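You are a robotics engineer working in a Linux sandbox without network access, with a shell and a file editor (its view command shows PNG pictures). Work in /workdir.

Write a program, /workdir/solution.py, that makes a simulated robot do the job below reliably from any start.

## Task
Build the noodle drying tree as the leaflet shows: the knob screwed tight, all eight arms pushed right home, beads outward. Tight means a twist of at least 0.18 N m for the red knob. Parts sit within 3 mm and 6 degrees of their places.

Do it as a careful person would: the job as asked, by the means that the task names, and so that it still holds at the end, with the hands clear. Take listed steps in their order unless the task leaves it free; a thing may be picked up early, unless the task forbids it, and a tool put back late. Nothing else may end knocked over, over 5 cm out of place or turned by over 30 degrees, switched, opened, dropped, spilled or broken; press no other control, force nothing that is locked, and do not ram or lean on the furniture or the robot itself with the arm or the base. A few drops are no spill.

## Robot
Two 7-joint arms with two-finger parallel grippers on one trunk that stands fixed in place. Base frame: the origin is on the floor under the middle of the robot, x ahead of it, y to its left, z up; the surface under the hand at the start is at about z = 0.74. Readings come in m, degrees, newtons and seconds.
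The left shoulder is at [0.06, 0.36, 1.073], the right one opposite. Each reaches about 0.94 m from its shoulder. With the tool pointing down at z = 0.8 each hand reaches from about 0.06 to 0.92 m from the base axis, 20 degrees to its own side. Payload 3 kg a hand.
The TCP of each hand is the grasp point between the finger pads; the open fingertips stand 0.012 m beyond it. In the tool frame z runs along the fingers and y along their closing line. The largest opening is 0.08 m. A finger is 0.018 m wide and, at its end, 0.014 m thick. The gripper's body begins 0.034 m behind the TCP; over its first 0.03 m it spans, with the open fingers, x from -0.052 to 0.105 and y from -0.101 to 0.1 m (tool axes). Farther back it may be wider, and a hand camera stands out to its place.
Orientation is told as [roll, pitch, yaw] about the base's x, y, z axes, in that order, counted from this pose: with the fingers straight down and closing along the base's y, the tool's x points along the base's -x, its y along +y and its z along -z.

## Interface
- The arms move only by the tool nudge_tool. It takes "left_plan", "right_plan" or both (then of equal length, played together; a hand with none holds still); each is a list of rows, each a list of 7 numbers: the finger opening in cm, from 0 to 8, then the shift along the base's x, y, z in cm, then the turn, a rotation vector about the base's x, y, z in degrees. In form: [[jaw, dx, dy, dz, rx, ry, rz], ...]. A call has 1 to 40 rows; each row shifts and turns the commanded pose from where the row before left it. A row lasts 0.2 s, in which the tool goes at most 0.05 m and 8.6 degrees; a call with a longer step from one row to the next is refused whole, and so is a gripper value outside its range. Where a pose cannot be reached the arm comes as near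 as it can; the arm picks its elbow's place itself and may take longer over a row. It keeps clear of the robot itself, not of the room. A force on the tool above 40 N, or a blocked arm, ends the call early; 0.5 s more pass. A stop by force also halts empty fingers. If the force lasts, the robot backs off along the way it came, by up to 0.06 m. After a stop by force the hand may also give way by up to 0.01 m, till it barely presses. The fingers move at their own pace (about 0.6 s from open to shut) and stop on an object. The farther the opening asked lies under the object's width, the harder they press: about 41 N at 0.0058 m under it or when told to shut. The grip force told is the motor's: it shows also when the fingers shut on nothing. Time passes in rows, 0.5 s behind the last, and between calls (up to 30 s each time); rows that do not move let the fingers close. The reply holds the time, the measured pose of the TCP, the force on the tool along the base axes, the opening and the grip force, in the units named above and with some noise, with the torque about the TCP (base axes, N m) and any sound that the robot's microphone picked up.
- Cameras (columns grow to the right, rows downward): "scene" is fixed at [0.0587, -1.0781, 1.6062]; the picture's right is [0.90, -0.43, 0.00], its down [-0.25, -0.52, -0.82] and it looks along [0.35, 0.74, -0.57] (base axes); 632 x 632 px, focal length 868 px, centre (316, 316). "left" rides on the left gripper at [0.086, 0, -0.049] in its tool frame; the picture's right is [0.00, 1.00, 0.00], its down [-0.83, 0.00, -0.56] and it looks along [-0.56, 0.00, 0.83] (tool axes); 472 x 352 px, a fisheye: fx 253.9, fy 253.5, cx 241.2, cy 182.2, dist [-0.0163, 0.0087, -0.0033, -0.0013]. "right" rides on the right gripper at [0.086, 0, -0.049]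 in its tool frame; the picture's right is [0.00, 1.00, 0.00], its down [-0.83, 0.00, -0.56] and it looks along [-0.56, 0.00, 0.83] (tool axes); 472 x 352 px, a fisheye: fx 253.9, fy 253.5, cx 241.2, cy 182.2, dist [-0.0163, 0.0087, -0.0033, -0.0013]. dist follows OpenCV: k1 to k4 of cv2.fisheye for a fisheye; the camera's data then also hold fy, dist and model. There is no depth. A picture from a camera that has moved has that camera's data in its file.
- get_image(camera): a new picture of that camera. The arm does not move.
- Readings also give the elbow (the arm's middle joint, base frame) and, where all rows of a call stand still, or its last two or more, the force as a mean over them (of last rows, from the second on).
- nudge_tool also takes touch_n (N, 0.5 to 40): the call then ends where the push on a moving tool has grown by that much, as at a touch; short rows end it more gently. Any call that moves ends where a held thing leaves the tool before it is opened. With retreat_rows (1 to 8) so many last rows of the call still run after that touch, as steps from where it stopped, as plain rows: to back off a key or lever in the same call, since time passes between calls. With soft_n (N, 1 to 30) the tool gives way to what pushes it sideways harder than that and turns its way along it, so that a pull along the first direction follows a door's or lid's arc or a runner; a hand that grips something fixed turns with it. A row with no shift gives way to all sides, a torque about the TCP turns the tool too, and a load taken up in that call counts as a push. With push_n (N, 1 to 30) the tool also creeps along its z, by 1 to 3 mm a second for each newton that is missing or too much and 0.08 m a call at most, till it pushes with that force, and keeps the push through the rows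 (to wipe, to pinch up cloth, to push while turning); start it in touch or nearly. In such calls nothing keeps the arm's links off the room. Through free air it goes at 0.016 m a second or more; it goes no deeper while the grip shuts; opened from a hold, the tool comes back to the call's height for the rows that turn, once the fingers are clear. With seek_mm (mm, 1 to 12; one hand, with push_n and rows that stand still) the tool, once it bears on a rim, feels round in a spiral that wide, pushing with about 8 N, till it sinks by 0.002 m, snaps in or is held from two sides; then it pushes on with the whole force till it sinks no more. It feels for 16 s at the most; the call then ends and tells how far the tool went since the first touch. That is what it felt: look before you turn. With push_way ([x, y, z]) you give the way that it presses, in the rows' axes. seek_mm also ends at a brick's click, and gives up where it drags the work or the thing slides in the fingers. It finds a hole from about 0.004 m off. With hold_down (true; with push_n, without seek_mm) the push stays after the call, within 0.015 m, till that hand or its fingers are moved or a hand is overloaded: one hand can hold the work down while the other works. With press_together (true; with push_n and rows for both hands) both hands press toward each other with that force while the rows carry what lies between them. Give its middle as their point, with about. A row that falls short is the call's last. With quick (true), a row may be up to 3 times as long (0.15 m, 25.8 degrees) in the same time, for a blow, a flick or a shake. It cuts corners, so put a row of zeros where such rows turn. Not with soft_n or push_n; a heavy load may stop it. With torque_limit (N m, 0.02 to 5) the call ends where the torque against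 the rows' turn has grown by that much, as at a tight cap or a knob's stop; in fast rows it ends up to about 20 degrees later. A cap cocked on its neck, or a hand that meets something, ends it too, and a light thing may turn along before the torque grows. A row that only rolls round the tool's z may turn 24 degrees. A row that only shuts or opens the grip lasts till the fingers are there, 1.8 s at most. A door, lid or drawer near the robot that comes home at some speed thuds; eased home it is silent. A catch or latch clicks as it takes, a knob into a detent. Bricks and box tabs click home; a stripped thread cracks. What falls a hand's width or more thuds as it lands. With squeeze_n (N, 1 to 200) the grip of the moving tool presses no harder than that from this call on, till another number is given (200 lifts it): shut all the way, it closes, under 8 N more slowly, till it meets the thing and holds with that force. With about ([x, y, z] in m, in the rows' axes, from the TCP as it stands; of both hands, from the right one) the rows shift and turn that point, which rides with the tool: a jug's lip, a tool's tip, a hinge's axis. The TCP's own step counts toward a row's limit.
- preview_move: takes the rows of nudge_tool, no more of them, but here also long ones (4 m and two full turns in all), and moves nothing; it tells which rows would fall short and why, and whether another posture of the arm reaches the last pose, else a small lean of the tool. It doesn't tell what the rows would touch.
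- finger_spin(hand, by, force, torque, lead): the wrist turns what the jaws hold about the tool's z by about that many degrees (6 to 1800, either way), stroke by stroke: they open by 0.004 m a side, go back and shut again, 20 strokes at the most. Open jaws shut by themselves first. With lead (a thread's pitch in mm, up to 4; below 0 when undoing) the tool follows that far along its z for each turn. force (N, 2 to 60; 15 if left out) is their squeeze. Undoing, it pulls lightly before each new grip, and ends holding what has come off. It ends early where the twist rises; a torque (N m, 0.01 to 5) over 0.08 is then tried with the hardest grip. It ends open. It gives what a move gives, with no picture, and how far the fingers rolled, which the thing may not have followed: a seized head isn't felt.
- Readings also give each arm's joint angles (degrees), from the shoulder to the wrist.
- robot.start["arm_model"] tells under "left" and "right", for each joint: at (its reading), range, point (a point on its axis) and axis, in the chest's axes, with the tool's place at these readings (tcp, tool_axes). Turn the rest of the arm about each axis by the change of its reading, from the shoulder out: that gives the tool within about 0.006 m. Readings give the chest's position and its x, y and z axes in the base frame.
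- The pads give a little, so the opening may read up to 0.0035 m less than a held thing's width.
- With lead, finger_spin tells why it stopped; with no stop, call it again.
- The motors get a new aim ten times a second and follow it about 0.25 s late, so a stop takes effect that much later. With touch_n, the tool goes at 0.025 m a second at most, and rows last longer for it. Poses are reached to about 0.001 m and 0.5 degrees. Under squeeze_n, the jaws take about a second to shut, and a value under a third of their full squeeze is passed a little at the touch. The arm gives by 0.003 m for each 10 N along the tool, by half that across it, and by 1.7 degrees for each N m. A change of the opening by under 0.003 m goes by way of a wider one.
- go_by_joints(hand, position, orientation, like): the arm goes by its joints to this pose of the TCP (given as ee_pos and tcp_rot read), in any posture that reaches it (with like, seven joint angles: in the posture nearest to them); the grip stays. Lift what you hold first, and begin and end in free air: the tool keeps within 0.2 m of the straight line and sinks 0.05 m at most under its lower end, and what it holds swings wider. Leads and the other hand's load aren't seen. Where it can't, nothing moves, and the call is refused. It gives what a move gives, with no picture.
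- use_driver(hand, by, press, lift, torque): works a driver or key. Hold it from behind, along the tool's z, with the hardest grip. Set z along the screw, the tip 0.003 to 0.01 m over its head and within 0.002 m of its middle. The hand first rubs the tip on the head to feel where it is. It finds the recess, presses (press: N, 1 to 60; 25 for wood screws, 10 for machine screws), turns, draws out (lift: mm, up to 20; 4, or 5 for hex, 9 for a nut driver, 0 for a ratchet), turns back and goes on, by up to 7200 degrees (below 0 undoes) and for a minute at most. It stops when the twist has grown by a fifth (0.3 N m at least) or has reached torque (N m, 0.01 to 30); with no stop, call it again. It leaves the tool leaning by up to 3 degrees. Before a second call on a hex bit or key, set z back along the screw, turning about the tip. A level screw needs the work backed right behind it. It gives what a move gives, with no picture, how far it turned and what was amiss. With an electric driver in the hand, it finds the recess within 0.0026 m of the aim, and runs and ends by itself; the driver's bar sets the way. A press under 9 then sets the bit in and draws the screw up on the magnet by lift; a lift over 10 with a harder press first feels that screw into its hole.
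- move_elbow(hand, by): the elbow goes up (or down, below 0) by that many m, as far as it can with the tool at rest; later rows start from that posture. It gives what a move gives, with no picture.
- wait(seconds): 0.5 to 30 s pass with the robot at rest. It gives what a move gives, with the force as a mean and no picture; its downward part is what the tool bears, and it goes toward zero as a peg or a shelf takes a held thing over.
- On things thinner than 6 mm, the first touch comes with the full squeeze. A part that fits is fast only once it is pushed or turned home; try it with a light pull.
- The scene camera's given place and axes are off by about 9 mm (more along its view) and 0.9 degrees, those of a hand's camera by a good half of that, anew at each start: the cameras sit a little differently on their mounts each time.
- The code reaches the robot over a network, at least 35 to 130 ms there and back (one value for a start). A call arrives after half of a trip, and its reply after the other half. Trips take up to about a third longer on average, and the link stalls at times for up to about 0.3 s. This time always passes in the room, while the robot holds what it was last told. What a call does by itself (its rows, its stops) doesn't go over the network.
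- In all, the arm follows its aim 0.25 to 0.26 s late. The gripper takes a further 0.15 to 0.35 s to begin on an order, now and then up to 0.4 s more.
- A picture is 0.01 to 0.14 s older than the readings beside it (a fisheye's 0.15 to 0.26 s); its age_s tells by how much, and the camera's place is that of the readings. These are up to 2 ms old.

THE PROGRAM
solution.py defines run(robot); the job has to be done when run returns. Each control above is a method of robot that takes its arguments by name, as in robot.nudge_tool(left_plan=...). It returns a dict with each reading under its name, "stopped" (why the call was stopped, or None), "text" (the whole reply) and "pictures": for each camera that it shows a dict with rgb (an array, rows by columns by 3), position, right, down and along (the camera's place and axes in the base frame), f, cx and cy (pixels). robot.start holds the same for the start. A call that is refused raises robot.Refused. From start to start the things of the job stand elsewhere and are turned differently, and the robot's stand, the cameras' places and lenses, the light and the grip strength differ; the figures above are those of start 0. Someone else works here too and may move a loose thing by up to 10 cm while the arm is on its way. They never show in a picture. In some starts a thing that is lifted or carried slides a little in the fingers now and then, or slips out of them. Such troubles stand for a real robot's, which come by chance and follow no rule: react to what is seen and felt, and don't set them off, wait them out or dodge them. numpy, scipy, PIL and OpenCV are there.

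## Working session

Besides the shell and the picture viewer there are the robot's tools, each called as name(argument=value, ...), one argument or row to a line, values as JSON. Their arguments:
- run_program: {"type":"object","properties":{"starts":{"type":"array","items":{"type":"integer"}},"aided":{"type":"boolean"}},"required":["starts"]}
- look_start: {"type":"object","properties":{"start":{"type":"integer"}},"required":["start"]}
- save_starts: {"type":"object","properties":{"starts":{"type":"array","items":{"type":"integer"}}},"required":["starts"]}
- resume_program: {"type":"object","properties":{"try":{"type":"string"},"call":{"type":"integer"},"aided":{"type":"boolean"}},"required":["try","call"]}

Start 0 reads:
time_s: 0.0
left_ee_pos: [0.4993, 0.1608, 1.0595]
left_tcp_rot: [0.0, 0.0, 0.0]
left_contact_force: [-0.8, 0.5, -0.3]
left_wrist_torque: [0.01, -0.01, 0.02]
left_grip_width: 0.0801
left_gripper_force: 0.1
left_joint angles: [18.4, -10.4, 5.8, 132.1, 1.2, 58.2, 23.4]
left_elbow: [0.0793, 0.3433, 1.3975]
right_ee_pos: [0.5618, -0.2798, 1.0389]
right_tcp_rot: [0.0, 0.0, 0.0]
right_contact_force: [0.1, 0.0, -0.3]
right_wrist_torque: [-0.01, 0.0, 0.0]
right_grip_width: 0.0801
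right_gripper_force: 0.1
right_joint angles: [4.4, -4.6, 4.7, 129.0, 0.5, 55.6, 8.8]
right_elbow: [0.1151, -0.3482, 1.3936]
chest position: [0.0001, 0.0002, 1.073]
chest axes: [[1.0, -0.0002, 0.0], [0.0002, 1.0, 0.0], [0.0, 0.0, 1.0]]
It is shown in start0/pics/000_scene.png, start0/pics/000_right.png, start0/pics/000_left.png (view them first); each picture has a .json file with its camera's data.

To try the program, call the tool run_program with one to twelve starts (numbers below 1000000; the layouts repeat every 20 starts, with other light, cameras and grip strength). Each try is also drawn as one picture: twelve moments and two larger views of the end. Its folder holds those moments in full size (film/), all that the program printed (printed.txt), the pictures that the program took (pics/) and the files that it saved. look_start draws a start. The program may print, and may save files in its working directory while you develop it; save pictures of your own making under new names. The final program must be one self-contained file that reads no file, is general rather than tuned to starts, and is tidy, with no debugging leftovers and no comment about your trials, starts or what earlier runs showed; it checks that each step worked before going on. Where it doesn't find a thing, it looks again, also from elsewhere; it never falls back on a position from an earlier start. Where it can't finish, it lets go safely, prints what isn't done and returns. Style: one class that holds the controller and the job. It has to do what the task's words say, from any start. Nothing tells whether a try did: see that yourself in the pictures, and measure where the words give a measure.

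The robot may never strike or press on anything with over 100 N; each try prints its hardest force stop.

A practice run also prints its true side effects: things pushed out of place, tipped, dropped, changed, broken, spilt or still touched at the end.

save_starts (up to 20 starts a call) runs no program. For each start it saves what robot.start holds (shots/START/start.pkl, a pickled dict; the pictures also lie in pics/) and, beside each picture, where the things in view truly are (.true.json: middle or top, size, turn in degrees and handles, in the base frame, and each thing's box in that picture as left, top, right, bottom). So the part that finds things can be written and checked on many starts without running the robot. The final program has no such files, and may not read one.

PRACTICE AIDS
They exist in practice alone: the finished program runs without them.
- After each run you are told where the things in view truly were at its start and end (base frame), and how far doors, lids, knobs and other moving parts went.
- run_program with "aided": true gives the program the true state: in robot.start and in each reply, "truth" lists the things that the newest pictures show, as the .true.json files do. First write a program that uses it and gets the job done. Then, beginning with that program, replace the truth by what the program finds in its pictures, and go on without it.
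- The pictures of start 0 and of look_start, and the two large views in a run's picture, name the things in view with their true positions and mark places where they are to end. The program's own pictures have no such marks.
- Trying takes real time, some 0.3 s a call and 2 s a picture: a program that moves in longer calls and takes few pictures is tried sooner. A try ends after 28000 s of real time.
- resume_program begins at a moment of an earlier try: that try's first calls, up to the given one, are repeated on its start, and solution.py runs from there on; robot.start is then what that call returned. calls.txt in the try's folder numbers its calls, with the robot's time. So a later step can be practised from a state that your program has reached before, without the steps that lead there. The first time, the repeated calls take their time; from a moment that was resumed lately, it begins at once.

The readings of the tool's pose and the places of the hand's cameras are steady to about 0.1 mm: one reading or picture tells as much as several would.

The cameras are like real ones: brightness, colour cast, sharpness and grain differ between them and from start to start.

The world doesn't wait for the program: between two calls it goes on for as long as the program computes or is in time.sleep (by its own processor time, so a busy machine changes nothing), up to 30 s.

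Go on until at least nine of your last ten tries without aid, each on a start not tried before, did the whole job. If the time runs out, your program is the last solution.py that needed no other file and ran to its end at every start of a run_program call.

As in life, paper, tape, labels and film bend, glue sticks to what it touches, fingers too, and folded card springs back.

```bash
cd /workdir; ls -laR . | head -50; cat start0/pics/*.json; nproc; free -g; python3 -V; python3 -c "import cv2, numpy, scipy; print(cv2.__version__, numpy.__version__, scipy.__version__)"; pip list 2>/dev/null
```

```text
.:
total 16
drwxr-xr-x  4 agent agent 4096 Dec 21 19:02 .
drwxr-xr-x 22 root  root  4096 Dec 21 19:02 ..
drwxr-xr-x  2 agent agent 4096 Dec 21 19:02 pics
drwxr-xr-x  3 agent agent 4096 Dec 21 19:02 start0

./pics:
total 8
drwxr-xr-x 2 agent agent 4096 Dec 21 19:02 .
drwxr-xr-x 4 agent agent 4096 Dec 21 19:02 ..

./start0:
total 12
drwxr-xr-x 3 agent agent 4096 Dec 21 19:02 .
drwxr-xr-x 4 agent agent 4096 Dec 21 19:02 ..
drwxr-xr-x 2 agent agent 4096 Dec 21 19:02 pics

./start0/pics:
total 1044
drwxr-xr-x 2 agent agent   4096 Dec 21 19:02 .
drwxr-xr-x 3 agent agent   4096 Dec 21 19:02 ..
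-rw-r--r-- 1 agent agent    274 Jan  1  1970 000_left.json
-rw-r--r-- 1 agent agent 237911 Jan  1  1970 000_left.png
-rw-r--r-- 1 agent agent    273 Jan  1  1970 000_right.json
-rw-r--r-- 1 agent agent 239109 Jan  1  1970 000_right.png
-rw-r--r-- 1 agent agent    198 Jan  1  1970 000_scene.json
-rw-r--r-- 1 agent agent 561206 Jan  1  1970 000_scene.png
{"position": [0.4122, 0.1611, 1.1088], "right": [0.002, 1.0, -0.0019], "down": [0.8275, -0.0005, 0.5615], "along": [0.5615, -0.0027, -0.8275], "f": 253.9, "cx": 241.2, "cy": 182.2, "fy": 253.5, "dist": [-0.0163, 0.0087, -0.0033, -0.0013], "model": "fisheye", "age_s": 0.196}{"position": [0.4767, -0.2796, 1.0879], "right": [0.0014, 1.0, -0.0022], "down": [0.8272, 0.0001, 0.562], "along": [0.562, -0.0026, -0.8272], "f": 253.9, "cx": 241.2, "cy": 182.2, "fy": 253.5, "dist": [-0.0163, 0.0087, -0.0033, -0.0013], "model": "fisheye", "age_s": 0.219}{"position": [0.0587, -1.0781, 1.6062], "right": [0.9039, -0.4278, 0.0], "down": [-0.2452, -0.5181, -0.8194], "along": [0.3506, 0.7407, -0.5732], "f": 868.2, "cx": 316.0, "cy": 316.0, "age_s": 0.09}2
               total        used        free      shared  buff/cache   available
Mem:               3           0           3           0           0           3
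Swap:              0           0           0
Python 3.13.15
4.12.0 2.3.5 1.16.1
```

View /workdir/start0/pics/000_scene.png

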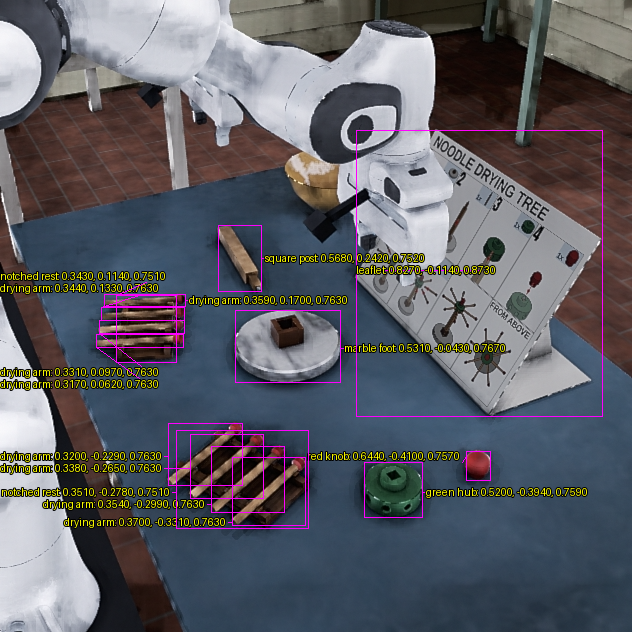

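View /workdir/start0/pics/000_right.png

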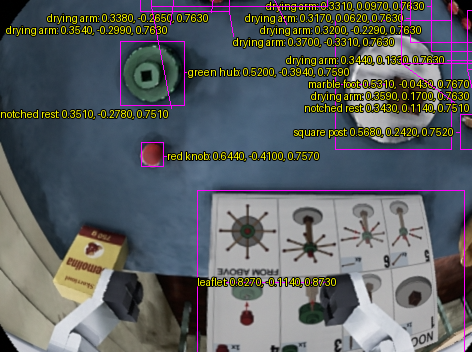

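View /workdir/start0/pics/000_left.png

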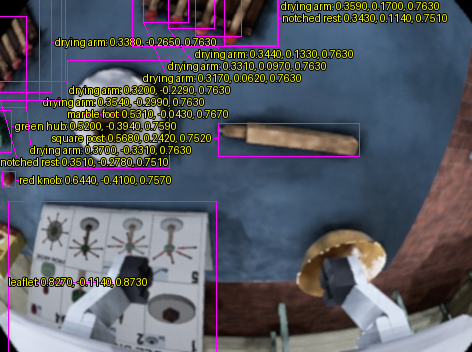

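save_starts(
  starts=[0,1,2,3,4,5,6,7,8,9,10,11,12,13,14,15,16,17,18,19],
)

```text
shots/0: start.pkl, pics/000_scene.true.json, pics/000_right.true.json, pics/000_left.true.json
shots/1: start.pkl, pics/000_scene.true.json, pics/000_right.true.json, pics/000_left.true.json
shots/2: start.pkl, pics/000_scene.true.json, pics/000_right.true.json, pics/000_left.true.json
shots/3: start.pkl, pics/000_scene.true.json, pics/000_right.true.json, pics/000_left.true.json
shots/4: start.pkl, pics/000_scene.true.json, pics/000_right.true.json, pics/000_left.true.json
shots/5: start.pkl, pics/000_scene.true.json, pics/000_right.true.json, pics/000_left.true.json
shots/6: start.pkl, pics/000_scene.true.json, pics/000_right.true.json, pics/000_left.true.json
shots/7: start.pkl, pics/000_scene.true.json, pics/000_right.true.json, pics/000_left.true.json
shots/8: start.pkl, pics/000_scene.true.json, pics/000_right.true.json, pics/000_left.true.json
shots/9: start.pkl, pics/000_scene.true.json, pics/000_right.true.json, pics/000_left.true.json
shots/10: start.pkl, pics/000_scene.true.json, pics/000_right.true.json, pics/000_left.true.json
shots/11: start.pkl, pics/000_scene.true.json, pics/000_right.true.json, pics/000_left.true.json
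shots/12: start.pkl, pics/000_scene.true.json, pics/000_right.true.json, pics/000_left.true.json
shots/13: start.pkl, pics/000_scene.true.json, pics/000_right.true.json, pics/000_left.true.json
shots/14: start.pkl, pics/000_scene.true.json, pics/000_right.true.json, pics/000_left.true.json
shots/15: start.pkl, pics/000_scene.true.json, pics/000_right.true.json, pics/000_left.true.json
shots/16: start.pkl, pics/000_scene.true.json, pics/000_right.true.json, pics/000_left.true.json
shots/17: start.pkl, pics/000_scene.true.json, pics/000_right.true.json, pics/000_left.true.json
shots/18: start.pkl, pics/000_scene.true.json, pics/000_right.true.json, pics/000_left.true.json
shots/19: start.pkl, pics/000_scene.true.json, pics/000_right.true.json, pics/000_left.true.json
```

```bash
cd /workdir; ls -R shots/0; cat shots/0/pics/000_scene.true.json; echo; python3 -c "
import pickle, pprint
s=pickle.load(open('shots/0/start.pkl','rb'))
for k,v in s.items():
    if k=='pictures':
        for c,p in v.items():
            print(c,{a:(b.shape if a=='rgb' else b) for a,b in p.items()})
    else:
        print(k,':',v)
"
```

```text
shots/0:
pics
start.pkl

shots/0/pics:
000_left.json
000_left.png
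000_left.true.json
000_right.json
000_right.png
000_right.true.json
000_scene.json
000_scene.png
000_scene.true.json
{"time_s": 0.0, "things": [{"name": "marble foot", "centre": [0.531, -0.043, 0.767], "size": [0.17, 0.17, 0.055], "yaw": 174.0, "tilt": 0, "foot_top_z": [0.74, 0.795], "box": [235, 310, 340, 382]}, {"name": "square post", "centre": [0.568, 0.242, 0.752], "size": [0.024, 0.024, 0.231], "yaw": 84.0, "tilt": 90, "foot_top_z": [0.74, 0.764], "box": [218, 225, 261, 291]}, {"name": "green hub", "centre": [0.52, -0.394, 0.759], "size": [0.076, 0.076, 0.038], "yaw": 91.0, "tilt": 0, "foot_top_z": [0.74, 0.778], "box": [364, 462, 422, 517]}, {"name": "drying arm", "centre": [0.359, 0.17, 0.763], "size": [0.017, 0.017, 0.138], "yaw": -111.0, "tilt": 90, "foot_top_z": [0.753, 0.773], "box": [104, 294, 185, 306]}, {"name": "drying arm", "centre": [0.344, 0.133, 0.763], "size": [0.017, 0.017, 0.138], "yaw": -111.0, "tilt": 90, "foot_top_z": [0.753, 0.773], "box": [101, 307, 184, 320]}, {"name": "drying arm", "centre": [0.331, 0.097, 0.763], "size": [0.017, 0.017, 0.138], "yaw": -111.0, "tilt": 90, "foot_top_z": [0.753, 0.773], "box": [99, 320, 184, 333]}, {"name": "drying arm", "centre": [0.317, 0.062, 0.763], "size": [0.017, 0.017, 0.138], "yaw": -111.0, "tilt": 90, "foot_top_z": [0.753, 0.773], "box": [96, 334, 183, 347]}, {"name": "drying arm", "centre": [0.32, -0.229, 0.763], "size": [0.017, 0.017, 0.138], "yaw": -64.0, "tilt": 90, "foot_top_z": [0.753, 0.773], "box": [168, 423, 242, 485]}, {"name": "drying arm", "centre": [0.338, -0.265, 0.763], "size": [0.017, 0.017, 0.138], "yaw": -64.0, "tilt": 90, "foot_top_z": [0.753, 0.773], "box": [190, 434, 263, 498]}, {"name": "drying arm", "centre": [0.354, -0.299, 0.763], "size": [0.017, 0.017, 0.138], "yaw": -64.0, "tilt":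 90, "foot_top_z": [0.753, 0.773], "box": [211, 446, 284, 512]}, {"name": "drying arm", "centre": [0.37, -0.331, 0.763], "size": [0.017, 0.017, 0.138], "yaw": -64.0, "tilt": 90, "foot_top_z": [0.753, 0.773], "box": [232, 457, 305, 525]}, {"name": "red knob", "centre": [0.644, -0.41, 0.757], "size": [0.032, 0.032, 0.034], "yaw": -47.0, "tilt": 0, "foot_top_z": [0.74, 0.774], "box": [466, 451, 490, 480]}, {"name": "notched rest", "centre": [0.343, 0.114, 0.751], "size": [0.16, 0.09, 0.023], "yaw": -111.0, "tilt": 0, "foot_top_z": [0.74, 0.763], "box": [116, 295, 176, 362]}, {"name": "notched rest", "centre": [0.351, -0.278, 0.751], "size": [0.16, 0.09, 0.023], "yaw": -64.0, "tilt": 0, "foot_top_z": [0.74, 0.763], "box": [176, 430, 308, 528]}, {"name": "leaflet", "centre": [0.827, -0.114, 0.873], "size": [0.42, 0.193, 0.265], "yaw": -91.0, "tilt": 0, "foot_top_z": [0.74, 1.005], "box": [356, 130, 602, 416]}]}
stopped : None
text : time_s: 0.0
left_ee_pos: [0.4993, 0.1608, 1.0595]
left_tcp_rot: [0.0, 0.0, 0.0]
left_contact_force: [-0.8, 0.5, -0.3]
left_wrist_torque: [0.01, -0.01, 0.02]
left_grip_width: 0.0801
left_gripper_force: 0.1
left_joint angles: [18.4, -10.4, 5.8, 132.1, 1.2, 58.2, 23.4]
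left_elbow: [0.0793, 0.3433, 1.3975]
right_ee_pos: [0.5618, -0.2798, 1.0389]
right_tcp_rot: [0.0, 0.0, 0.0]
right_contact_force: [0.1, 0.0, -0.3]
right_wrist_torque: [-0.01, 0.0, 0.0]
right_grip_width: 0.0801
right_gripper_force: 0.1
right_joint angles: [4.4, -4.6, 4.7, 129.0, 0.5, 55.6, 8.8]
right_elbow: [0.1151, -0.3482, 1.3936]
chest position: [0.0001, 0.0002, 1.073]
chest axes: [[1.0, -0.0002, 0.0], [0.0002, 1.0, 0.0], [0.0, 0.0, 1.0]]
time_s : 0.0
left_ee_pos : [0.4993, 0.1608, 1.0595]
left_tcp_rot : [0.0, 0.0, 0.0]
left_contact_force : [-0.8, 0.5, -0.3]
left_wrist_torque : [0.01, -0.01, 0.02]
left_grip_width : 0.0801
left_gripper_force : 0.1
left_joint angles : [18.4, -10.4, 5.8, 132.1, 1.2, 58.2, 23.4]
left_elbow : [0.0793, 0.3433, 1.3975]
right_ee_pos : [0.5618, -0.2798, 1.0389]
right_tcp_rot : [0.0, 0.0, 0.0]
right_contact_force : [0.1, 0.0, -0.3]
right_wrist_torque : [-0.01, 0.0, 0.0]
right_grip_width : 0.0801
right_gripper_force : 0.1
right_joint angles : [4.4, -4.6, 4.7, 129.0, 0.5, 55.6, 8.8]
right_elbow : [0.1151, -0.3482, 1.3936]
chest position : [0.0001, 0.0002, 1.073]
chest axes : [[1.0, -0.0002, 0.0], [0.0002, 1.0, 0.0], [0.0, 0.0, 1.0]]
scene {'position': array([ 0.0587, -1.0781,  1.6062]), 'right': array([ 0.9039, -0.4278,  0.    ]), 'down': array([-0.2452, -0.5181, -0.8194]), 'along': array([ 0.3506,  0.7407, -0.5732]), 'f': 868.2, 'cx': 316.0, 'cy': 316.0, 'age_s': 0.09, 'rgb': (632, 632, 3)}
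right {'position': array([ 0.4767, -0.2796,  1.0879]), 'right': array([ 0.0014,  1.    , -0.0022]), 'down': array([8.272e-01, 1.000e-04, 5.620e-01]), 'along': array([ 0.562 , -0.0026, -0.8272]), 'f': 253.9, 'cx': 241.2, 'cy': 182.2, 'fy': 253.5, 'dist': array([-0.0163,  0.0087, -0.0033, -0.0013]), 'model': 'fisheye', 'age_s': 0.219, 'rgb': (352, 472, 3)}
left {'position': array([0.4122, 0.1611, 1.1088]), 'right': array([ 0.002 ,  1.    , -0.0019]), 'down': array([ 8.275e-01, -5.000e-04,  5.615e-01]), 'along': array([ 0.5615, -0.0027, -0.8275]), 'f': 253.9, 'cx': 241.2, 'cy': 182.2, 'fy': 253.5, 'dist': array([-0.0163,  0.0087, -0.0033, -0.0013]), 'model': 'fisheye', 'age_s': 0.196, 'rgb': (352, 472, 3)}
arm_model : {'left': {'at': [18.37, -10.42, 5.81, 132.13, 1.23, 58.25, 23.43], 'range': [[-164.0, 164.0], [-99.0, 99.0], [-164.0, 164.0], [6.0, 174.0], [-164.0, 164.0], [-33.0, 179.0], [-209.0, 119.0]], 'point': [[0.06, 0.36, 0.0], [0.06, 0.36, 0.0], [0.0058, 0.378, 0.3108], [0.0798, 0.3446, 0.3256], [0.4184, 0.1958, 0.1936], [0.4184, 0.1958, 0.1936], [0.4992, 0.1608, 0.0866]], 'axis': [[0.0, 0.0, -1.0], [0.3152, 0.949, 0.0], [0.1716, -0.057, -0.9835], [0.4081, 0.9127, 0.0183], [-0.7801, 0.3383, 0.5264], [0.3979, 0.9174, 0.0001], [0.0001, -0.0001, 1.0]], 'slides': [False, False, False, False, False, False, False], 'tcp': [0.4992, 0.1609, -0.0134], 'tool_axes': [[-1.0, 0.0004, 0.0001], [0.0004, 1.0, 0.0001], [-0.0001, 0.0001, -1.0]]}, 'right': {'at': [4.35, -4.62, 4.68, 128.98, 0.46, 55.62, 8.77], 'range': [[-164.0, 164.0], [-99.0, 99.0], [-164.0, 164.0], [6.0, 174.0], [-164.0, 164.0], [-33.0, 179.0], [-209.0, 119.0]], 'point': [[0.06, -0.36, 0.0], [0.06, -0.36, 0.0], [0.0346, -0.3619, 0.315], [0.1158, -0.349, 0.3216], [0.475, -0.293, 0.1729], [0.475, -0.293, 0.1729], [0.562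, -0.2796, 0.0659]], 'axis': [[0.0, 0.0, 1.0], [-0.0759, 0.9971, 0.0], [-0.0804, -0.0061, 0.9967], [-0.1567, 0.9876, -0.0066], [0.8158, 0.1257, -0.5645], [-0.1523, 0.9883, 0.0], [0.0001, 0.0, -1.0]], 'slides': [False, False, False, False, False, False, False], 'tcp': [0.562, -0.2796, -0.0341], 'tool_axes': [[-1.0, 0.0002, -0.0001], [0.0002, 1.0, 0.0], [0.0001, 0.0, -1.0]]}}
```

```bash
cd /workdir; mkdir -p dev; cat > dev/mont.py <<'E'
import pickle, numpy as np, cv2, sys
from PIL import Image
for g in range(0,20,6):
    ims=[]
    for i in range(g,min(g+6,20)):
        s=pickle.load(open(f'shots/{i}/start.pkl','rb'))
        im=s['pictures']['scene']['rgb'].copy()
        cv2.putText(im,str(i),(10,30),0,1,(255,255,0),2)
        ims.append(im)
    while len(ims)<6: ims.append(np.zeros_like(ims[0]))
    Image.fromarray(np.vstack([np.hstack(ims[:3]),np.hstack(ims[3:])])).save(f'dev/m{g}.png')
E
python3 dev/mont.py
python3 - <<'E'
import json
for i in range(20):
    t=json.load(open(f'/workdir/shots/{i}/pics/000_scene.true.json'))['things']
    print(i)
    for x in t:
        if x['name']!='drying arm': print('   ',x['name'],x['centre'],x['size'],x['yaw'],x['tilt'],x['foot_top_z'])
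    print('    arms',[(x['size'][2],x['yaw']) for x in t if x['name']=='drying arm'])
E
```

```text
0
    marble foot [0.531, -0.043, 0.767] [0.17, 0.17, 0.055] 174.0 0 [0.74, 0.795]
    square post [0.568, 0.242, 0.752] [0.024, 0.024, 0.231] 84.0 90 [0.74, 0.764]
    green hub [0.52, -0.394, 0.759] [0.076, 0.076, 0.038] 91.0 0 [0.74, 0.778]
    red knob [0.644, -0.41, 0.757] [0.032, 0.032, 0.034] -47.0 0 [0.74, 0.774]
    notched rest [0.343, 0.114, 0.751] [0.16, 0.09, 0.023] -111.0 0 [0.74, 0.763]
    notched rest [0.351, -0.278, 0.751] [0.16, 0.09, 0.023] -64.0 0 [0.74, 0.763]
    leaflet [0.827, -0.114, 0.873] [0.42, 0.193, 0.265] -91.0 0 [0.74, 1.005]
    arms [(0.138, -111.0), (0.138, -111.0), (0.138, -111.0), (0.138, -111.0), (0.138, -64.0), (0.138, -64.0), (0.138, -64.0), (0.138, -64.0)]
1
    marble foot [0.467, -0.067, 0.767] [0.17, 0.17, 0.055] 23.0 0 [0.74, 0.795]
    square post [0.583, 0.251, 0.752] [0.024, 0.024, 0.231] 85.0 90 [0.74, 0.764]
    green hub [0.641, -0.091, 0.759] [0.076, 0.076, 0.038] 17.0 0 [0.74, 0.778]
    red knob [0.489, -0.471, 0.757] [0.032, 0.032, 0.034] -94.0 0 [0.74, 0.774]
    notched rest [0.511, -0.299, 0.751] [0.16, 0.09, 0.023] -55.0 0 [0.74, 0.763]
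    notched rest [0.457, 0.147, 0.751] [0.16, 0.09, 0.023] -78.0 0 [0.74, 0.763]
    leaflet [0.843, 0.0, 0.873] [0.42, 0.193, 0.265] -95.0 0 [0.74, 1.005]
    arms [(0.138, -78.0), (0.138, -78.0), (0.138, -78.0), (0.138, -78.0), (0.138, -55.0), (0.138, -55.0), (0.138, -55.0), (0.138, -55.0)]
2
    marble foot [0.514, 0.073, 0.767] [0.17, 0.17, 0.055] -4.0 0 [0.74, 0.795]
    square post [0.627, 0.388, 0.752] [0.024, 0.024, 0.231] 84.0 90 [0.74, 0.764]
    green hub [0.632, -0.207, 0.759] [0.076, 0.076, 0.038] 48.0 0 [0.74, 0.778]
    red knob [0.535, -0.339, 0.757] [0.032, 0.032, 0.034] -117.0 0 [0.74, 0.774]
    notched rest [0.463, 0.337, 0.751] [0.16, 0.09, 0.023] -117.0 0 [0.74, 0.763]
    leaflet [0.849, 0.185, 0.873] [0.42, 0.193, 0.265] -109.0 0 [0.74, 1.005]
    notched rest [0.413, -0.273, 0.751] [0.16, 0.09, 0.023] -108.0 0 [0.74, 0.763]
    arms [(0.138, -117.0), (0.138, -117.0), (0.138, -117.0), (0.138, -117.0), (0.138, -108.0), (0.138, -108.0), (0.138, -108.0), (0.138, -108.0)]
3
    marble foot [0.577, 0.08, 0.767] [0.17, 0.17, 0.055] -28.0 0 [0.74, 0.795]
    square post [0.568, 0.317, 0.752] [0.024, 0.024, 0.231] 58.0 90 [0.74, 0.764]
    green hub [0.35, 0.123, 0.759] [0.076, 0.076, 0.038] -81.0 0 [0.74, 0.778]
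    red knob [0.506, -0.275, 0.757] [0.032, 0.032, 0.034] 76.0 0 [0.74, 0.774]
    notched rest [0.341, 0.292, 0.751] [0.16, 0.09, 0.023] -103.0 0 [0.74, 0.763]
    leaflet [0.862, 0.084, 0.873] [0.42, 0.193, 0.265] -90.0 0 [0.74, 1.005]
    notched rest [0.382, -0.187, 0.751] [0.16, 0.09, 0.023] -84.0 0 [0.74, 0.763]
    arms [(0.138, -103.0), (0.138, -103.0), (0.138, -103.0), (0.138, -103.0), (0.138, -84.0), (0.138, -84.0), (0.138, -84.0), (0.138, -84.0)]
4
    marble foot [0.325, -0.161, 0.767] [0.17, 0.17, 0.055] -165.0 0 [0.74, 0.795]
    square post [0.657, 0.083, 0.752] [0.024, 0.024, 0.231] 59.0 90 [0.74, 0.764]
    green hub [0.542, -0.271, 0.759] [0.076, 0.076, 0.038] 109.0 0 [0.74, 0.778]
    red knob [0.295, -0.53, 0.757] [0.032, 0.032, 0.034] -179.0 0 [0.74, 0.774]
    notched rest [0.356, 0.169, 0.751] [0.16, 0.09, 0.023] -79.0 0 [0.74, 0.763]
    leaflet [0.772, -0.281, 0.873] [0.42, 0.193, 0.265] -99.0 0 [0.74, 1.005]
    notched rest [0.326, -0.399, 0.751] [0.16, 0.09, 0.023] -108.0 0 [0.74, 0.763]
    arms [(0.138, -79.0), (0.138, -79.0), (0.138, -79.0), (0.138, -79.0), (0.138, -108.0), (0.138, -108.0), (0.138, -108.0), (0.138, -108.0)]
5
    marble foot [0.384, -0.083, 0.767] [0.17, 0.17, 0.055] 102.0 0 [0.74, 0.795]
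    square post [0.508, 0.333, 0.752] [0.024, 0.024, 0.231] 65.0 90 [0.74, 0.764]
    green hub [0.587, -0.235, 0.759] [0.076, 0.076, 0.038] 137.0 0 [0.74, 0.778]
    red knob [0.533, -0.396, 0.757] [0.032, 0.032, 0.034] -149.0 0 [0.74, 0.774]
    leaflet [0.694, 0.084, 0.873] [0.42, 0.193, 0.265] -92.0 0 [0.74, 1.005]
    notched rest [0.334, 0.29, 0.751] [0.16, 0.09, 0.023] -105.0 0 [0.74, 0.763]
    arms [(0.138, -105.0), (0.138, -105.0), (0.138, -105.0), (0.138, -105.0), (0.138, -93.0), (0.138, -93.0), (0.138, -93.0), (0.138, -93.0)]
6
    marble foot [0.74, 0.014, 0.767] [0.17, 0.17, 0.055] 51.0 0 [0.74, 0.795]
    square post [0.81, 0.291, 0.752] [0.024, 0.024, 0.231] 58.0 90 [0.74, 0.764]
    green hub [0.524, -0.003, 0.759] [0.076, 0.076, 0.038] 135.0 0 [0.74, 0.778]
    red knob [0.6, -0.404, 0.757] [0.032, 0.032, 0.034] 51.0 0 [0.74, 0.774]
    notched rest [0.526, -0.271, 0.751] [0.16, 0.09, 0.023] -82.0 0 [0.74, 0.763]
    notched rest [0.625, 0.3, 0.751] [0.16, 0.09, 0.023] -108.0 0 [0.74, 0.763]
    leaflet [0.998, -0.096, 0.873] [0.42, 0.193, 0.265] -88.0 0 [0.74, 1.005]
    arms [(0.138, -108.0), (0.138, -108.0), (0.138, -108.0), (0.138, -108.0), (0.138, -82.0), (0.138, -82.0), (0.138, -82.0), (0.138, -82.0)]
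7
    marble foot [0.497, -0.107, 0.767] [0.17, 0.17, 0.055] 158.0 0 [0.74, 0.795]
    square post [0.703, 0.23, 0.752] [0.024, 0.024, 0.231] 113.0 90 [0.74, 0.764]
    green hub [0.683, -0.117, 0.759] [0.076, 0.076, 0.038] 47.0 0 [0.74, 0.778]
    red knob [0.554, -0.486, 0.757] [0.032, 0.032, 0.034] -57.0 0 [0.74, 0.774]
    notched rest [0.513, 0.12, 0.751] [0.16, 0.09, 0.023] -57.0 0 [0.74, 0.763]
    notched rest [0.621, -0.36, 0.751] [0.16, 0.09, 0.023] -102.0 0 [0.74, 0.763]
    arms [(0.138, -57.0), (0.138, -57.0), (0.138, -57.0), (0.138, -57.0), (0.138, -102.0), (0.138, -102.0), (0.138, -102.0), (0.138, -102.0)]
8
    marble foot [0.415, -0.014, 0.767] [0.17, 0.17, 0.055] 40.0 0 [0.74, 0.795]
    square post [0.491, 0.309, 0.752] [0.024, 0.024, 0.231] 89.0 90 [0.74, 0.764]
    green hub [0.676, -0.325, 0.759] [0.076, 0.076, 0.038] 40.0 0 [0.74, 0.778]
    red knob [0.337, -0.446, 0.757] [0.032, 0.032, 0.034] -139.0 0 [0.74, 0.774]
    notched rest [0.36, 0.235, 0.751] [0.16, 0.09, 0.023] -114.0 0 [0.74, 0.763]
    leaflet [0.721, 0.103, 0.873] [0.42, 0.193, 0.265] -92.0 0 [0.74, 1.005]
    notched rest [0.451, -0.244, 0.751] [0.16, 0.09, 0.023] -56.0 0 [0.74, 0.763]
    mixing basin [0.835, 0.48, 0.783] [0.2, 0.19, 0.086] -90.0 0 [0.74, 0.826]
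    arms [(0.138, -114.0), (0.138, -114.0), (0.138, -114.0), (0.138, -114.0), (0.138, -56.0), (0.138, -56.0), (0.138, -56.0), (0.138, -56.0)]
9
    marble foot [0.58, 0.023, 0.767] [0.17, 0.17, 0.055] 120.0 0 [0.74, 0.795]
    square post [0.648, 0.275, 0.752] [0.024, 0.024, 0.231] 77.0 90 [0.74, 0.764]
    green hub [0.603, -0.257, 0.759] [0.076, 0.076, 0.038] 60.0 0 [0.74, 0.778]
    red knob [0.579, -0.431, 0.757] [0.032, 0.032, 0.034] 50.0 0 [0.74, 0.774]
    leaflet [0.821, -0.027, 0.873] [0.42, 0.193, 0.265] -93.0 0 [0.74, 1.005]
    notched rest [0.433, 0.279, 0.751] [0.16, 0.09, 0.023] -82.0 0 [0.74, 0.763]
    notched rest [0.393, -0.209, 0.751] [0.16, 0.09, 0.023] -71.0 0 [0.74, 0.763]
    arms [(0.138, -82.0), (0.138, -82.0), (0.138, -82.0), (0.138, -82.0), (0.138, -71.0), (0.138, -71.0), (0.138, -71.0), (0.138, -71.0)]
10
    marble foot [0.755, -0.096, 0.767] [0.17, 0.17, 0.055] -84.0 0 [0.74, 0.795]
    square post [0.817, 0.129, 0.752] [0.024, 0.024, 0.231] 100.0 90 [0.74, 0.764]
    green hub [0.847, -0.302, 0.759] [0.076, 0.076, 0.038] 76.0 0 [0.74, 0.778]
    red knob [0.682, -0.497, 0.757] [0.032, 0.032, 0.034] -74.0 0 [0.74, 0.774]
    notched rest [0.662, 0.253, 0.751] [0.16, 0.09, 0.023] -91.0 0 [0.74, 0.763]
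    notched rest [0.698, -0.354, 0.751] [0.16, 0.09, 0.023] -81.0 0 [0.74, 0.763]
    arms [(0.138, -91.0), (0.138, -91.0), (0.138, -91.0), (0.138, -91.0), (0.138, -81.0), (0.138, -81.0), (0.138, -81.0), (0.138, -81.0)]
11
    marble foot [0.582, -0.014, 0.767] [0.17, 0.17, 0.055] 51.0 0 [0.74, 0.795]
    square post [0.688, 0.29, 0.752] [0.024, 0.024, 0.231] 99.0 90 [0.74, 0.764]
    green hub [0.673, -0.22, 0.759] [0.076, 0.076, 0.038] -96.0 0 [0.74, 0.778]
    red knob [0.8, -0.42, 0.757] [0.032, 0.032, 0.034] -67.0 0 [0.74, 0.774]
    notched rest [0.515, 0.274, 0.751] [0.16, 0.09, 0.023] -51.0 0 [0.74, 0.763]
    notched rest [0.486, -0.318, 0.751] [0.16, 0.09, 0.023] -71.0 0 [0.74, 0.763]
    leaflet [0.895, -0.093, 0.873] [0.42, 0.193, 0.265] -86.0 0 [0.74, 1.005]
    arms [(0.138, -51.0), (0.138, -51.0), (0.138, -51.0), (0.138, -51.0), (0.138, -71.0), (0.138, -71.0), (0.138, -71.0), (0.138, -71.0)]
12
    marble foot [0.412, -0.074, 0.767] [0.17, 0.17, 0.055] -130.0 0 [0.74, 0.795]
    square post [0.601, 0.083, 0.752] [0.024, 0.024, 0.231] 102.0 90 [0.74, 0.764]
    green hub [0.647, -0.17, 0.759] [0.076, 0.076, 0.038] -48.0 0 [0.74, 0.778]
    red knob [0.524, -0.525, 0.757] [0.032, 0.032, 0.034] -143.0 0 [0.74, 0.774]
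    notched rest [0.438, 0.173, 0.751] [0.16, 0.09, 0.023] -60.0 0 [0.74, 0.763]
    notched rest [0.391, -0.303, 0.751] [0.16, 0.09, 0.023] -55.0 0 [0.74, 0.763]
    arms [(0.138, -60.0), (0.138, -60.0), (0.138, -60.0), (0.138, -60.0), (0.138, -55.0), (0.138, -55.0), (0.138, -55.0), (0.138, -55.0)]
13
    marble foot [0.595, -0.109, 0.767] [0.17, 0.17, 0.055] 45.0 0 [0.74, 0.795]
    square post [0.642, 0.132, 0.752] [0.024, 0.024, 0.231] 127.0 90 [0.74, 0.764]
    green hub [0.487, -0.491, 0.759] [0.076, 0.076, 0.038] -102.0 0 [0.74, 0.778]
    red knob [0.76, -0.444, 0.757] [0.032, 0.032, 0.034] 178.0 0 [0.74, 0.774]
    notched rest [0.396, 0.24, 0.751] [0.16, 0.09, 0.023] -81.0 0 [0.74, 0.763]
    notched rest [0.495, -0.33, 0.751] [0.16, 0.09, 0.023] -90.0 0 [0.74, 0.763]
    leaflet [0.891, -0.011, 0.873] [0.42, 0.193, 0.265] -107.0 0 [0.74, 1.005]
    arms [(0.138, -81.0), (0.138, -81.0), (0.138, -81.0), (0.138, -81.0), (0.138, -90.0), (0.138, -90.0), (0.138, -90.0), (0.138, -90.0)]
14
    marble foot [0.444, 0.059, 0.767] [0.17, 0.17, 0.055] -96.0 0 [0.74, 0.795]
    square post [0.679, 0.176, 0.752] [0.024, 0.024, 0.231] 118.0 90 [0.74, 0.764]
    green hub [0.591, -0.185, 0.759] [0.076, 0.076, 0.038] 72.0 0 [0.74, 0.778]
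    red knob [0.515, -0.363, 0.757] [0.032, 0.032, 0.034] -35.0 0 [0.74, 0.774]
    notched rest [0.502, 0.277, 0.751] [0.16, 0.09, 0.023] -71.0 0 [0.74, 0.763]
    leaflet [0.91, -0.057, 0.873] [0.42, 0.193, 0.265] -97.0 0 [0.74, 1.005]
    notched rest [0.436, -0.152, 0.751] [0.16, 0.09, 0.023] -69.0 0 [0.74, 0.763]
    mixing basin [0.935, 0.48, 0.783] [0.2, 0.19, 0.086] -90.0 0 [0.74, 0.826]
    arms [(0.138, -71.0), (0.138, -71.0), (0.138, -71.0), (0.138, -71.0), (0.138, -69.0), (0.138, -69.0), (0.138, -69.0), (0.138, -69.0)]
15
    marble foot [0.534, 0.018, 0.767] [0.17, 0.17, 0.055] -153.0 0 [0.74, 0.795]
    square post [0.727, 0.267, 0.752] [0.024, 0.024, 0.231] 81.0 90 [0.74, 0.764]
    green hub [0.659, -0.234, 0.759] [0.076, 0.076, 0.038] 63.0 0 [0.74, 0.778]
    red knob [0.679, -0.38, 0.757] [0.032, 0.032, 0.034] 170.0 0 [0.74, 0.774]
    notched rest [0.457, 0.253, 0.751] [0.16, 0.09, 0.023] -66.0 0 [0.74, 0.763]
    notched rest [0.457, -0.352, 0.751] [0.16, 0.09, 0.023] -101.0 0 [0.74, 0.763]
    leaflet [0.918, -0.153, 0.873] [0.42, 0.193, 0.265] -101.0 0 [0.74, 1.005]
    arms [(0.138, -66.0), (0.138, -66.0), (0.138, -66.0), (0.138, -66.0), (0.138, -101.0), (0.138, -101.0), (0.138, -101.0), (0.138, -101.0)]
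16
    marble foot [0.446, 0.014, 0.767] [0.17, 0.17, 0.055] -114.0 0 [0.74, 0.795]
    square post [0.658, 0.204, 0.752] [0.024, 0.024, 0.231] 103.0 90 [0.74, 0.764]
    green hub [0.598, -0.262, 0.759] [0.076, 0.076, 0.038] -104.0 0 [0.74, 0.778]
    red knob [0.589, -0.353, 0.757] [0.032, 0.032, 0.034] 72.0 0 [0.74, 0.774]
    leaflet [0.869, -0.075, 0.873] [0.42, 0.193, 0.265] -97.0 0 [0.74, 1.005]
    notched rest [0.513, 0.267, 0.751] [0.16, 0.09, 0.023] -112.0 0 [0.74, 0.763]
    notched rest [0.45, -0.317, 0.751] [0.16, 0.09, 0.023] -105.0 0 [0.74, 0.763]
    arms [(0.138, -112.0), (0.138, -112.0), (0.138, -112.0), (0.138, -112.0), (0.138, -105.0), (0.138, -105.0), (0.138, -105.0), (0.138, -105.0)]
17
    marble foot [0.48, -0.082, 0.767] [0.17, 0.17, 0.055] -107.0 0 [0.74, 0.795]
    square post [0.591, 0.237, 0.752] [0.024, 0.024, 0.231] 108.0 90 [0.74, 0.764]
    green hub [0.78, -0.433, 0.759] [0.076, 0.076, 0.038] 4.0 0 [0.74, 0.778]
    red knob [0.547, -0.479, 0.757] [0.032, 0.032, 0.034] 95.0 0 [0.74, 0.774]
    notched rest [0.442, -0.322, 0.751] [0.16, 0.09, 0.023] -117.0 0 [0.74, 0.763]
    notched rest [0.436, 0.197, 0.751] [0.16, 0.09, 0.023] -103.0 0 [0.74, 0.763]
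    leaflet [0.801, -0.001, 0.873] [0.42, 0.193, 0.265] -78.0 0 [0.74, 1.005]
    arms [(0.138, -103.0), (0.138, -103.0), (0.138, -103.0), (0.138, -103.0), (0.138, -117.0), (0.138, -117.0), (0.138, -117.0), (0.138, -117.0)]
18
    marble foot [0.448, -0.058, 0.767] [0.17, 0.17, 0.055] -92.0 0 [0.74, 0.795]
    square post [0.557, 0.224, 0.752] [0.024, 0.024, 0.231] 79.0 90 [0.74, 0.764]
    green hub [0.575, -0.262, 0.759] [0.076, 0.076, 0.038] -126.0 0 [0.74, 0.778]
    red knob [0.641, -0.447, 0.757] [0.032, 0.032, 0.034] -118.0 0 [0.74, 0.774]
    leaflet [0.824, -0.087, 0.873] [0.42, 0.193, 0.265] -84.0 0 [0.74, 1.005]
    mixing basin [0.835, 0.38, 0.783] [0.2, 0.19, 0.086] -90.0 0 [0.74, 0.826]
    notched rest [0.369, -0.344, 0.751] [0.16, 0.09, 0.023] -105.0 0 [0.74, 0.763]
    semolina box [0.865, -0.58, 0.82] [0.11, 0.06, 0.16] -102.0 0 [0.74, 0.9]
    arms [(0.138, -72.0), (0.138, -72.0), (0.138, -72.0), (0.138, -72.0), (0.138, -105.0), (0.138, -105.0), (0.138, -105.0), (0.138, -105.0)]
19
    marble foot [0.514, -0.116, 0.767] [0.17, 0.17, 0.055] 149.0 0 [0.74, 0.795]
    square post [0.585, 0.251, 0.752] [0.024, 0.024, 0.231] 86.0 90 [0.74, 0.764]
    green hub [0.642, -0.32, 0.759] [0.076, 0.076, 0.038] -97.0 0 [0.74, 0.778]
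    red knob [0.717, -0.399, 0.757] [0.032, 0.032, 0.034] -20.0 0 [0.74, 0.774]
    notched rest [0.433, 0.197, 0.751] [0.16, 0.09, 0.023] -124.0 0 [0.74, 0.763]
    notched rest [0.329, -0.337, 0.751] [0.16, 0.09, 0.023] -86.0 0 [0.74, 0.763]
    leaflet [0.844, -0.008, 0.873] [0.42, 0.193, 0.265] -85.0 0 [0.74, 1.005]
    arms [(0.138, -124.0), (0.138, -124.0), (0.138, -124.0), (0.138, -124.0), (0.138, -86.0), (0.138, -86.0), (0.138, -86.0), (0.138, -86.0)]
```

View /workdir/dev/m0.png

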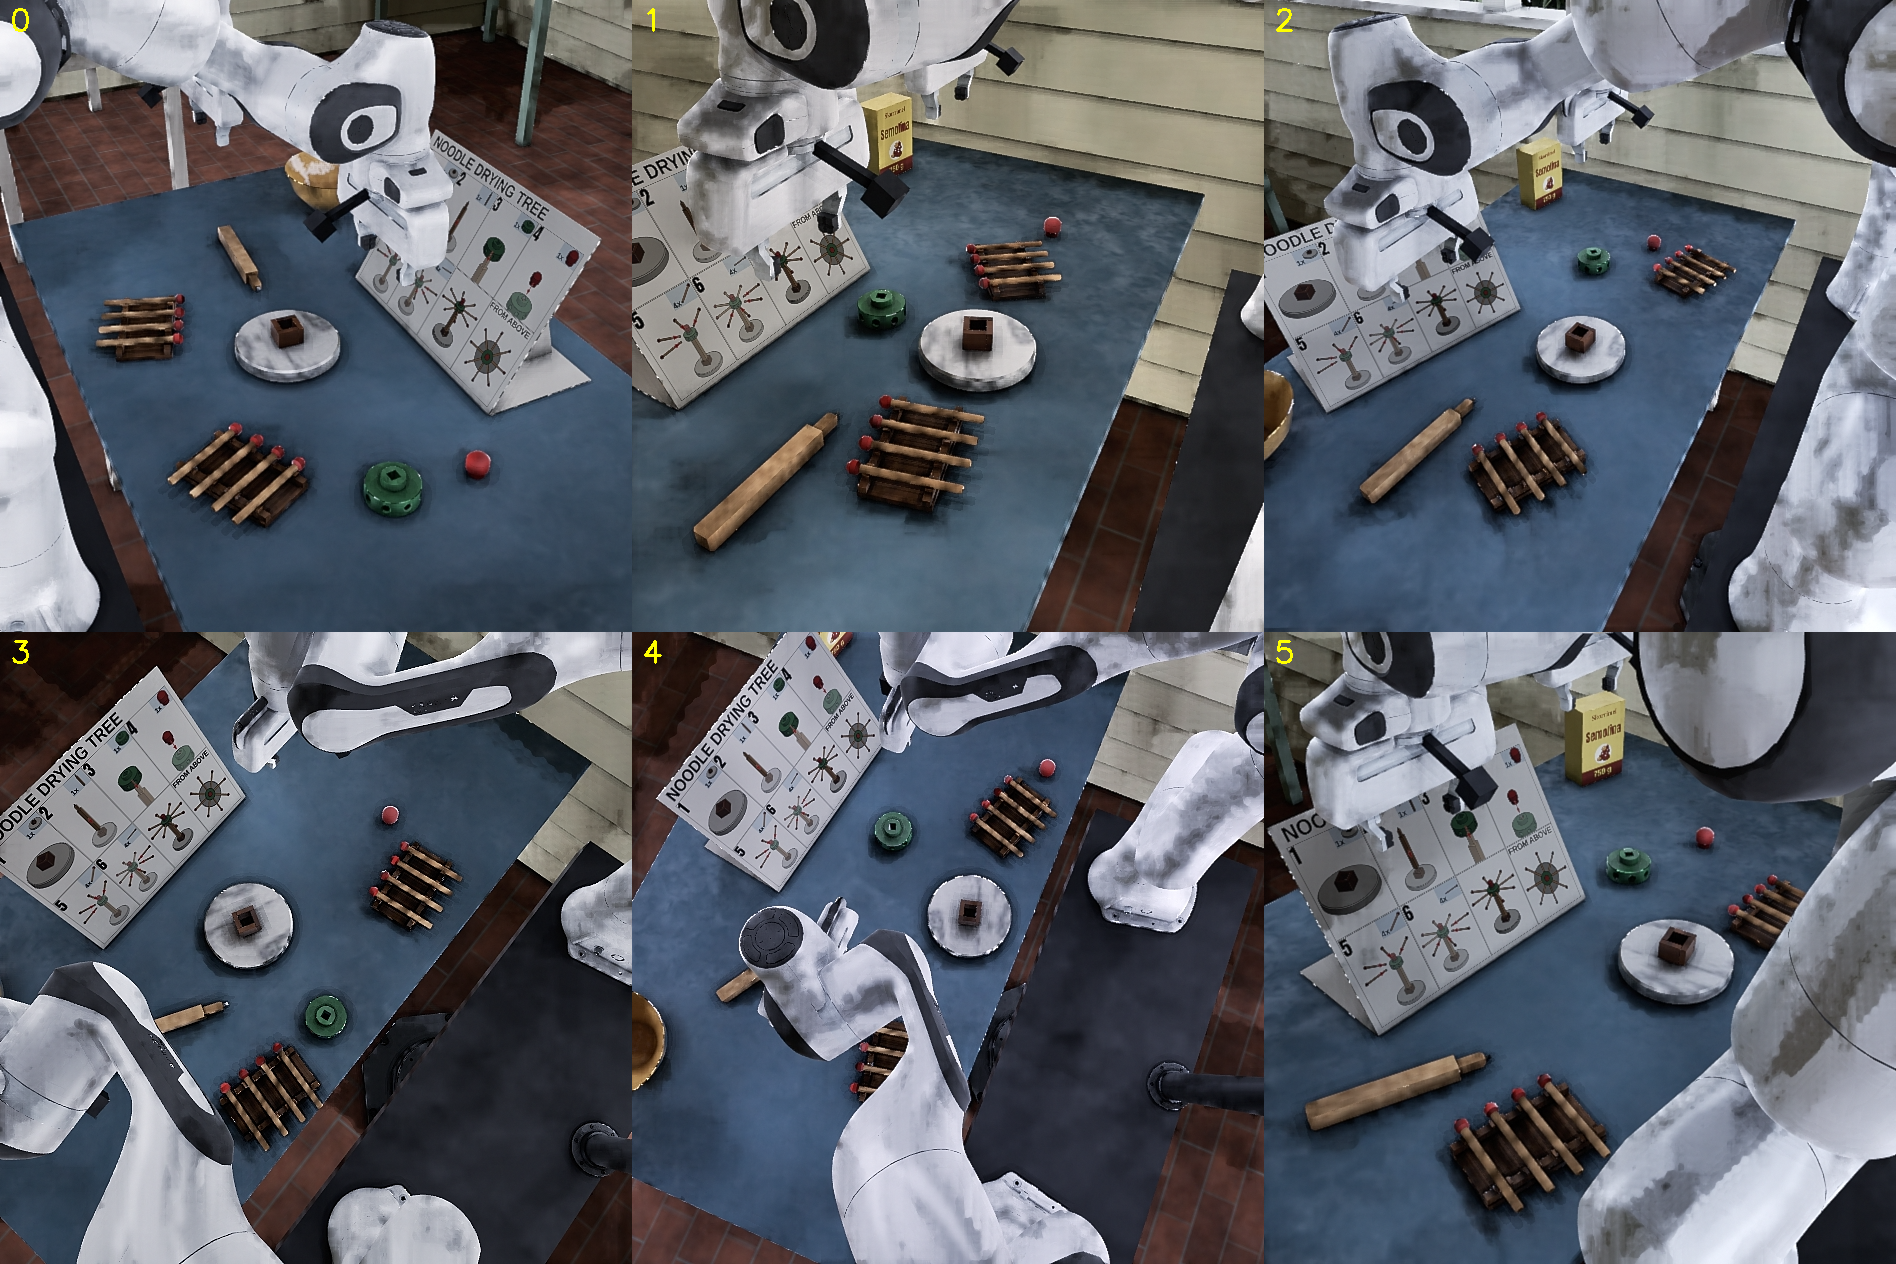

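```bash
cd /workdir; python3 - <<'E'
import pickle, numpy as np, cv2, json
from PIL import Image
for i in range(20):
    s=pickle.load(open(f'shots/{i}/start.pkl','rb'))
    p=s['pictures']
    print(i,p['scene']['position'],p['scene']['f'],p['scene']['rgb'].shape,'|',s['left_ee_pos'],s['right_ee_pos'],s['left_tcp_rot'],s['chest position'],p['left']['f'],p['left']['rgb'].shape,p['left']['cx'], s['arm_model']['left']['point'][0], s['arm_model']['right']['point'][0])
ims=[]
for i in [3,5]:
    s=pickle.load(open(f'shots/{i}/start.pkl','rb'))
    im=s['pictures']['scene']['rgb']
    c=im[20:340,0:260] if i==3 else im[90:410,0:330]
    ims.append(cv2.resize(c,None,fx=3,fy=3,interpolation=cv2.INTER_CUBIC))
Image.fromarray(np.hstack(ims)).save('dev/a.png')
E
```

```text
0 [ 0.0587 -1.0781  1.6062] 868.2 (632, 632, 3) | [0.4993, 0.1608, 1.0595] [0.5618, -0.2798, 1.0389] [0.0, 0.0, 0.0] [0.0001, 0.0002, 1.073] 253.9 (352, 472, 3) 241.2 [0.06, 0.36, 0.0] [0.06, -0.36, 0.0]
1 [0.1624 0.6642 1.3664] 688.9 (632, 632, 3) | [0.5244, 0.2301, 1.0635] [0.5984, -0.2322, 1.0493] [0.0, 0.0, 0.0] [0.0, 0.0001, 1.073] 253.9 (352, 472, 3) 241.2 [0.06, 0.36, 0.0] [0.06, -0.36, 0.0]
2 [0.1398 0.7398 1.448 ] 540.7 (632, 632, 3) | [0.5851, 0.3414, 1.0727] [0.5799, -0.1059, 1.077] [0.0, 0.0, 0.0] [-0.0002, -0.0001, 1.0729] 253.9 (352, 472, 3) 241.2 [0.06, 0.36, 0.0] [0.06, -0.36, 0.0]
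3 [0.2675 0.2131 1.7677] 554.7 (632, 632, 3) | [0.5584, 0.4012, 1.0653] [0.6228, -0.1326, 1.0707] [0.0, 0.0, 0.0] [-0.0001, -0.0, 1.0731] 253.9 (352, 472, 3) 241.2 [0.06, 0.36, 0.0] [0.06, -0.36, 0.0]
4 [0.2659 0.1154 1.8307] 551.6 (632, 632, 3) | [0.4789, 0.0766, 0.9947] [0.5225, -0.382, 1.0172] [0.0, 0.0, 0.0] [0.0, -0.0, 1.073] 253.9 (352, 472, 3) 241.2 [0.06, 0.36, 0.0] [0.06, -0.36, 0.0]
5 [-0.0338  0.6577  1.4867] 732.9 (632, 632, 3) | [0.5132, 0.2444, 1.0913] [0.6311, -0.1727, 1.0703] [0.0, 0.0, 0.0] [-0.0001, -0.0, 1.073] 253.9 (352, 472, 3) 241.2 [0.06, 0.36, 0.0] [0.06, -0.36, 0.0]
6 [-0.2559  0.7648  2.1154] 868.2 (632, 632, 3) | [0.5017, 0.2805, 1.0514] [0.6485, -0.26, 1.0242] [0.0, 0.0, 0.0] [-0.0001, -0.0, 1.073] 253.9 (352, 472, 3) 241.2 [0.06, 0.36, 0.0] [0.06, -0.36, 0.0]
7 [ 0.5837 -0.8786  1.3544] 628.4 (632, 632, 3) | [0.5568, 0.2005, 1.0178] [0.4784, -0.2668, 1.0305] [0.0, 0.0, 0.0] [-0.0001, 0.0, 1.073] 253.9 (352, 472, 3) 241.2 [0.06, 0.36, 0.0] [0.06, -0.36, 0.0]
8 [0.2162 0.8442 1.2407] 714.1 (632, 632, 3) | [0.5426, 0.3393, 0.9996] [0.631, -0.2563, 1.0584] [0.0, 0.0, 0.0] [-0.0002, -0.0, 1.0729] 253.9 (352, 472, 3) 241.2 [0.06, 0.36, 0.0] [0.06, -0.36, 0.0]
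9 [ 0.1549 -0.6935  1.503 ] 742.3 (632, 632, 3) | [0.5255, 0.3876, 1.0687] [0.6186, -0.1955, 1.0194] [0.0, 0.0, 0.0] [0.0, 0.0, 1.0729] 253.9 (352, 472, 3) 241.2 [0.06, 0.36, 0.0] [0.06, -0.36, 0.0]
10 [ 0.6311 -0.7397  1.5514] 578.0 (632, 632, 3) | [0.4596, 0.2397, 1.095] [0.4627, -0.2455, 1.0659] [0.0, 0.0, 0.0] [-0.0001, -0.0, 1.073] 253.9 (352, 472, 3) 241.2 [0.06, 0.36, 0.0] [0.06, -0.36, 0.0]
11 [ 0.2398 -0.8252  1.3977] 578.3 (632, 632, 3) | [0.5144, 0.317, 1.0706] [0.505, -0.137, 1.0449] [0.0, 0.0, 0.0] [0.0, 0.0, 1.073] 253.9 (352, 472, 3) 241.2 [0.06, 0.36, 0.0] [0.06, -0.36, 0.0]
12 [ 0.0516 -0.7321  1.503 ] 626.7 (632, 632, 3) | [0.5401, 0.1538, 1.0687] [0.4731, -0.2002, 1.0912] [0.0, 0.0, 0.0] [-0.0001, 0.0, 1.073] 253.9 (352, 472, 3) 241.2 [0.06, 0.36, 0.0] [0.06, -0.36, 0.0]
13 [0.4227 1.0309 1.7081] 799.6 (632, 632, 3) | [0.4997, 0.1577, 1.0156] [0.6417, -0.2504, 0.9963] [0.0, 0.0, 0.0] [-0.0, 0.0, 1.0729] 253.9 (352, 472, 3) 241.2 [0.06, 0.36, 0.0] [0.06, -0.36, 0.0]
14 [-0.1961 -1.2838  1.7178] 868.2 (632, 632, 3) | [0.5957, 0.3515, 0.9921] [0.6607, -0.1849, 1.0175] [0.0, 0.0, 0.0] [0.0001, -0.0001, 1.073] 253.9 (352, 472, 3) 241.2 [0.06, 0.36, 0.0] [0.06, -0.36, 0.0]
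15 [0.1649 0.6882 1.9463] 868.2 (632, 632, 3) | [0.5329, 0.3322, 1.0579] [0.5422, -0.1722, 1.061] [0.0, 0.0, 0.0] [0.0001, -0.0, 1.073] 253.9 (352, 472, 3) 241.2 [0.06, 0.36, 0.0] [0.06, -0.36, 0.0]
16 [0.3712 0.8144 1.123 ] 658.8 (632, 632, 3) | [0.5735, 0.2787, 1.0555] [0.6471, -0.1471, 0.9943] [0.0, 0.0, 0.0] [-0.0, -0.0, 1.0727] 253.9 (352, 472, 3) 241.2 [0.06, 0.36, 0.0] [0.06, -0.36, 0.0]
17 [ 0.1847 -0.4283  2.1626] 756.1 (632, 632, 3) | [0.5329, 0.2047, 1.0455] [0.5611, -0.3094, 1.0151] [0.0, 0.0, 0.0] [0.0001, -0.0001, 1.0731] 253.9 (352, 472, 3) 241.2 [0.06, 0.36, 0.0] [0.06, -0.36, 0.0]
18 [ 0.1752 -0.6624  1.6062] 768.4 (632, 632, 3) | [0.6521, 0.2302, 1.0875] [0.6193, -0.3149, 1.0585] [0.0, 0.0, 0.0] [0.0001, -0.0001, 1.0731] 253.9 (352, 472, 3) 241.2 [0.06, 0.36, 0.0] [0.06, -0.36, 0.0]
19 [-0.4818  1.3956  1.2284] 868.2 (632, 632, 3) | [0.5796, 0.1553, 1.0141] [0.5642, -0.2699, 1.0003] [0.0, 0.0, 0.0] [-0.0001, -0.0002, 1.073] 253.9 (352, 472, 3) 241.2 [0.06, 0.36, 0.0] [0.06, -0.36, 0.0]
```

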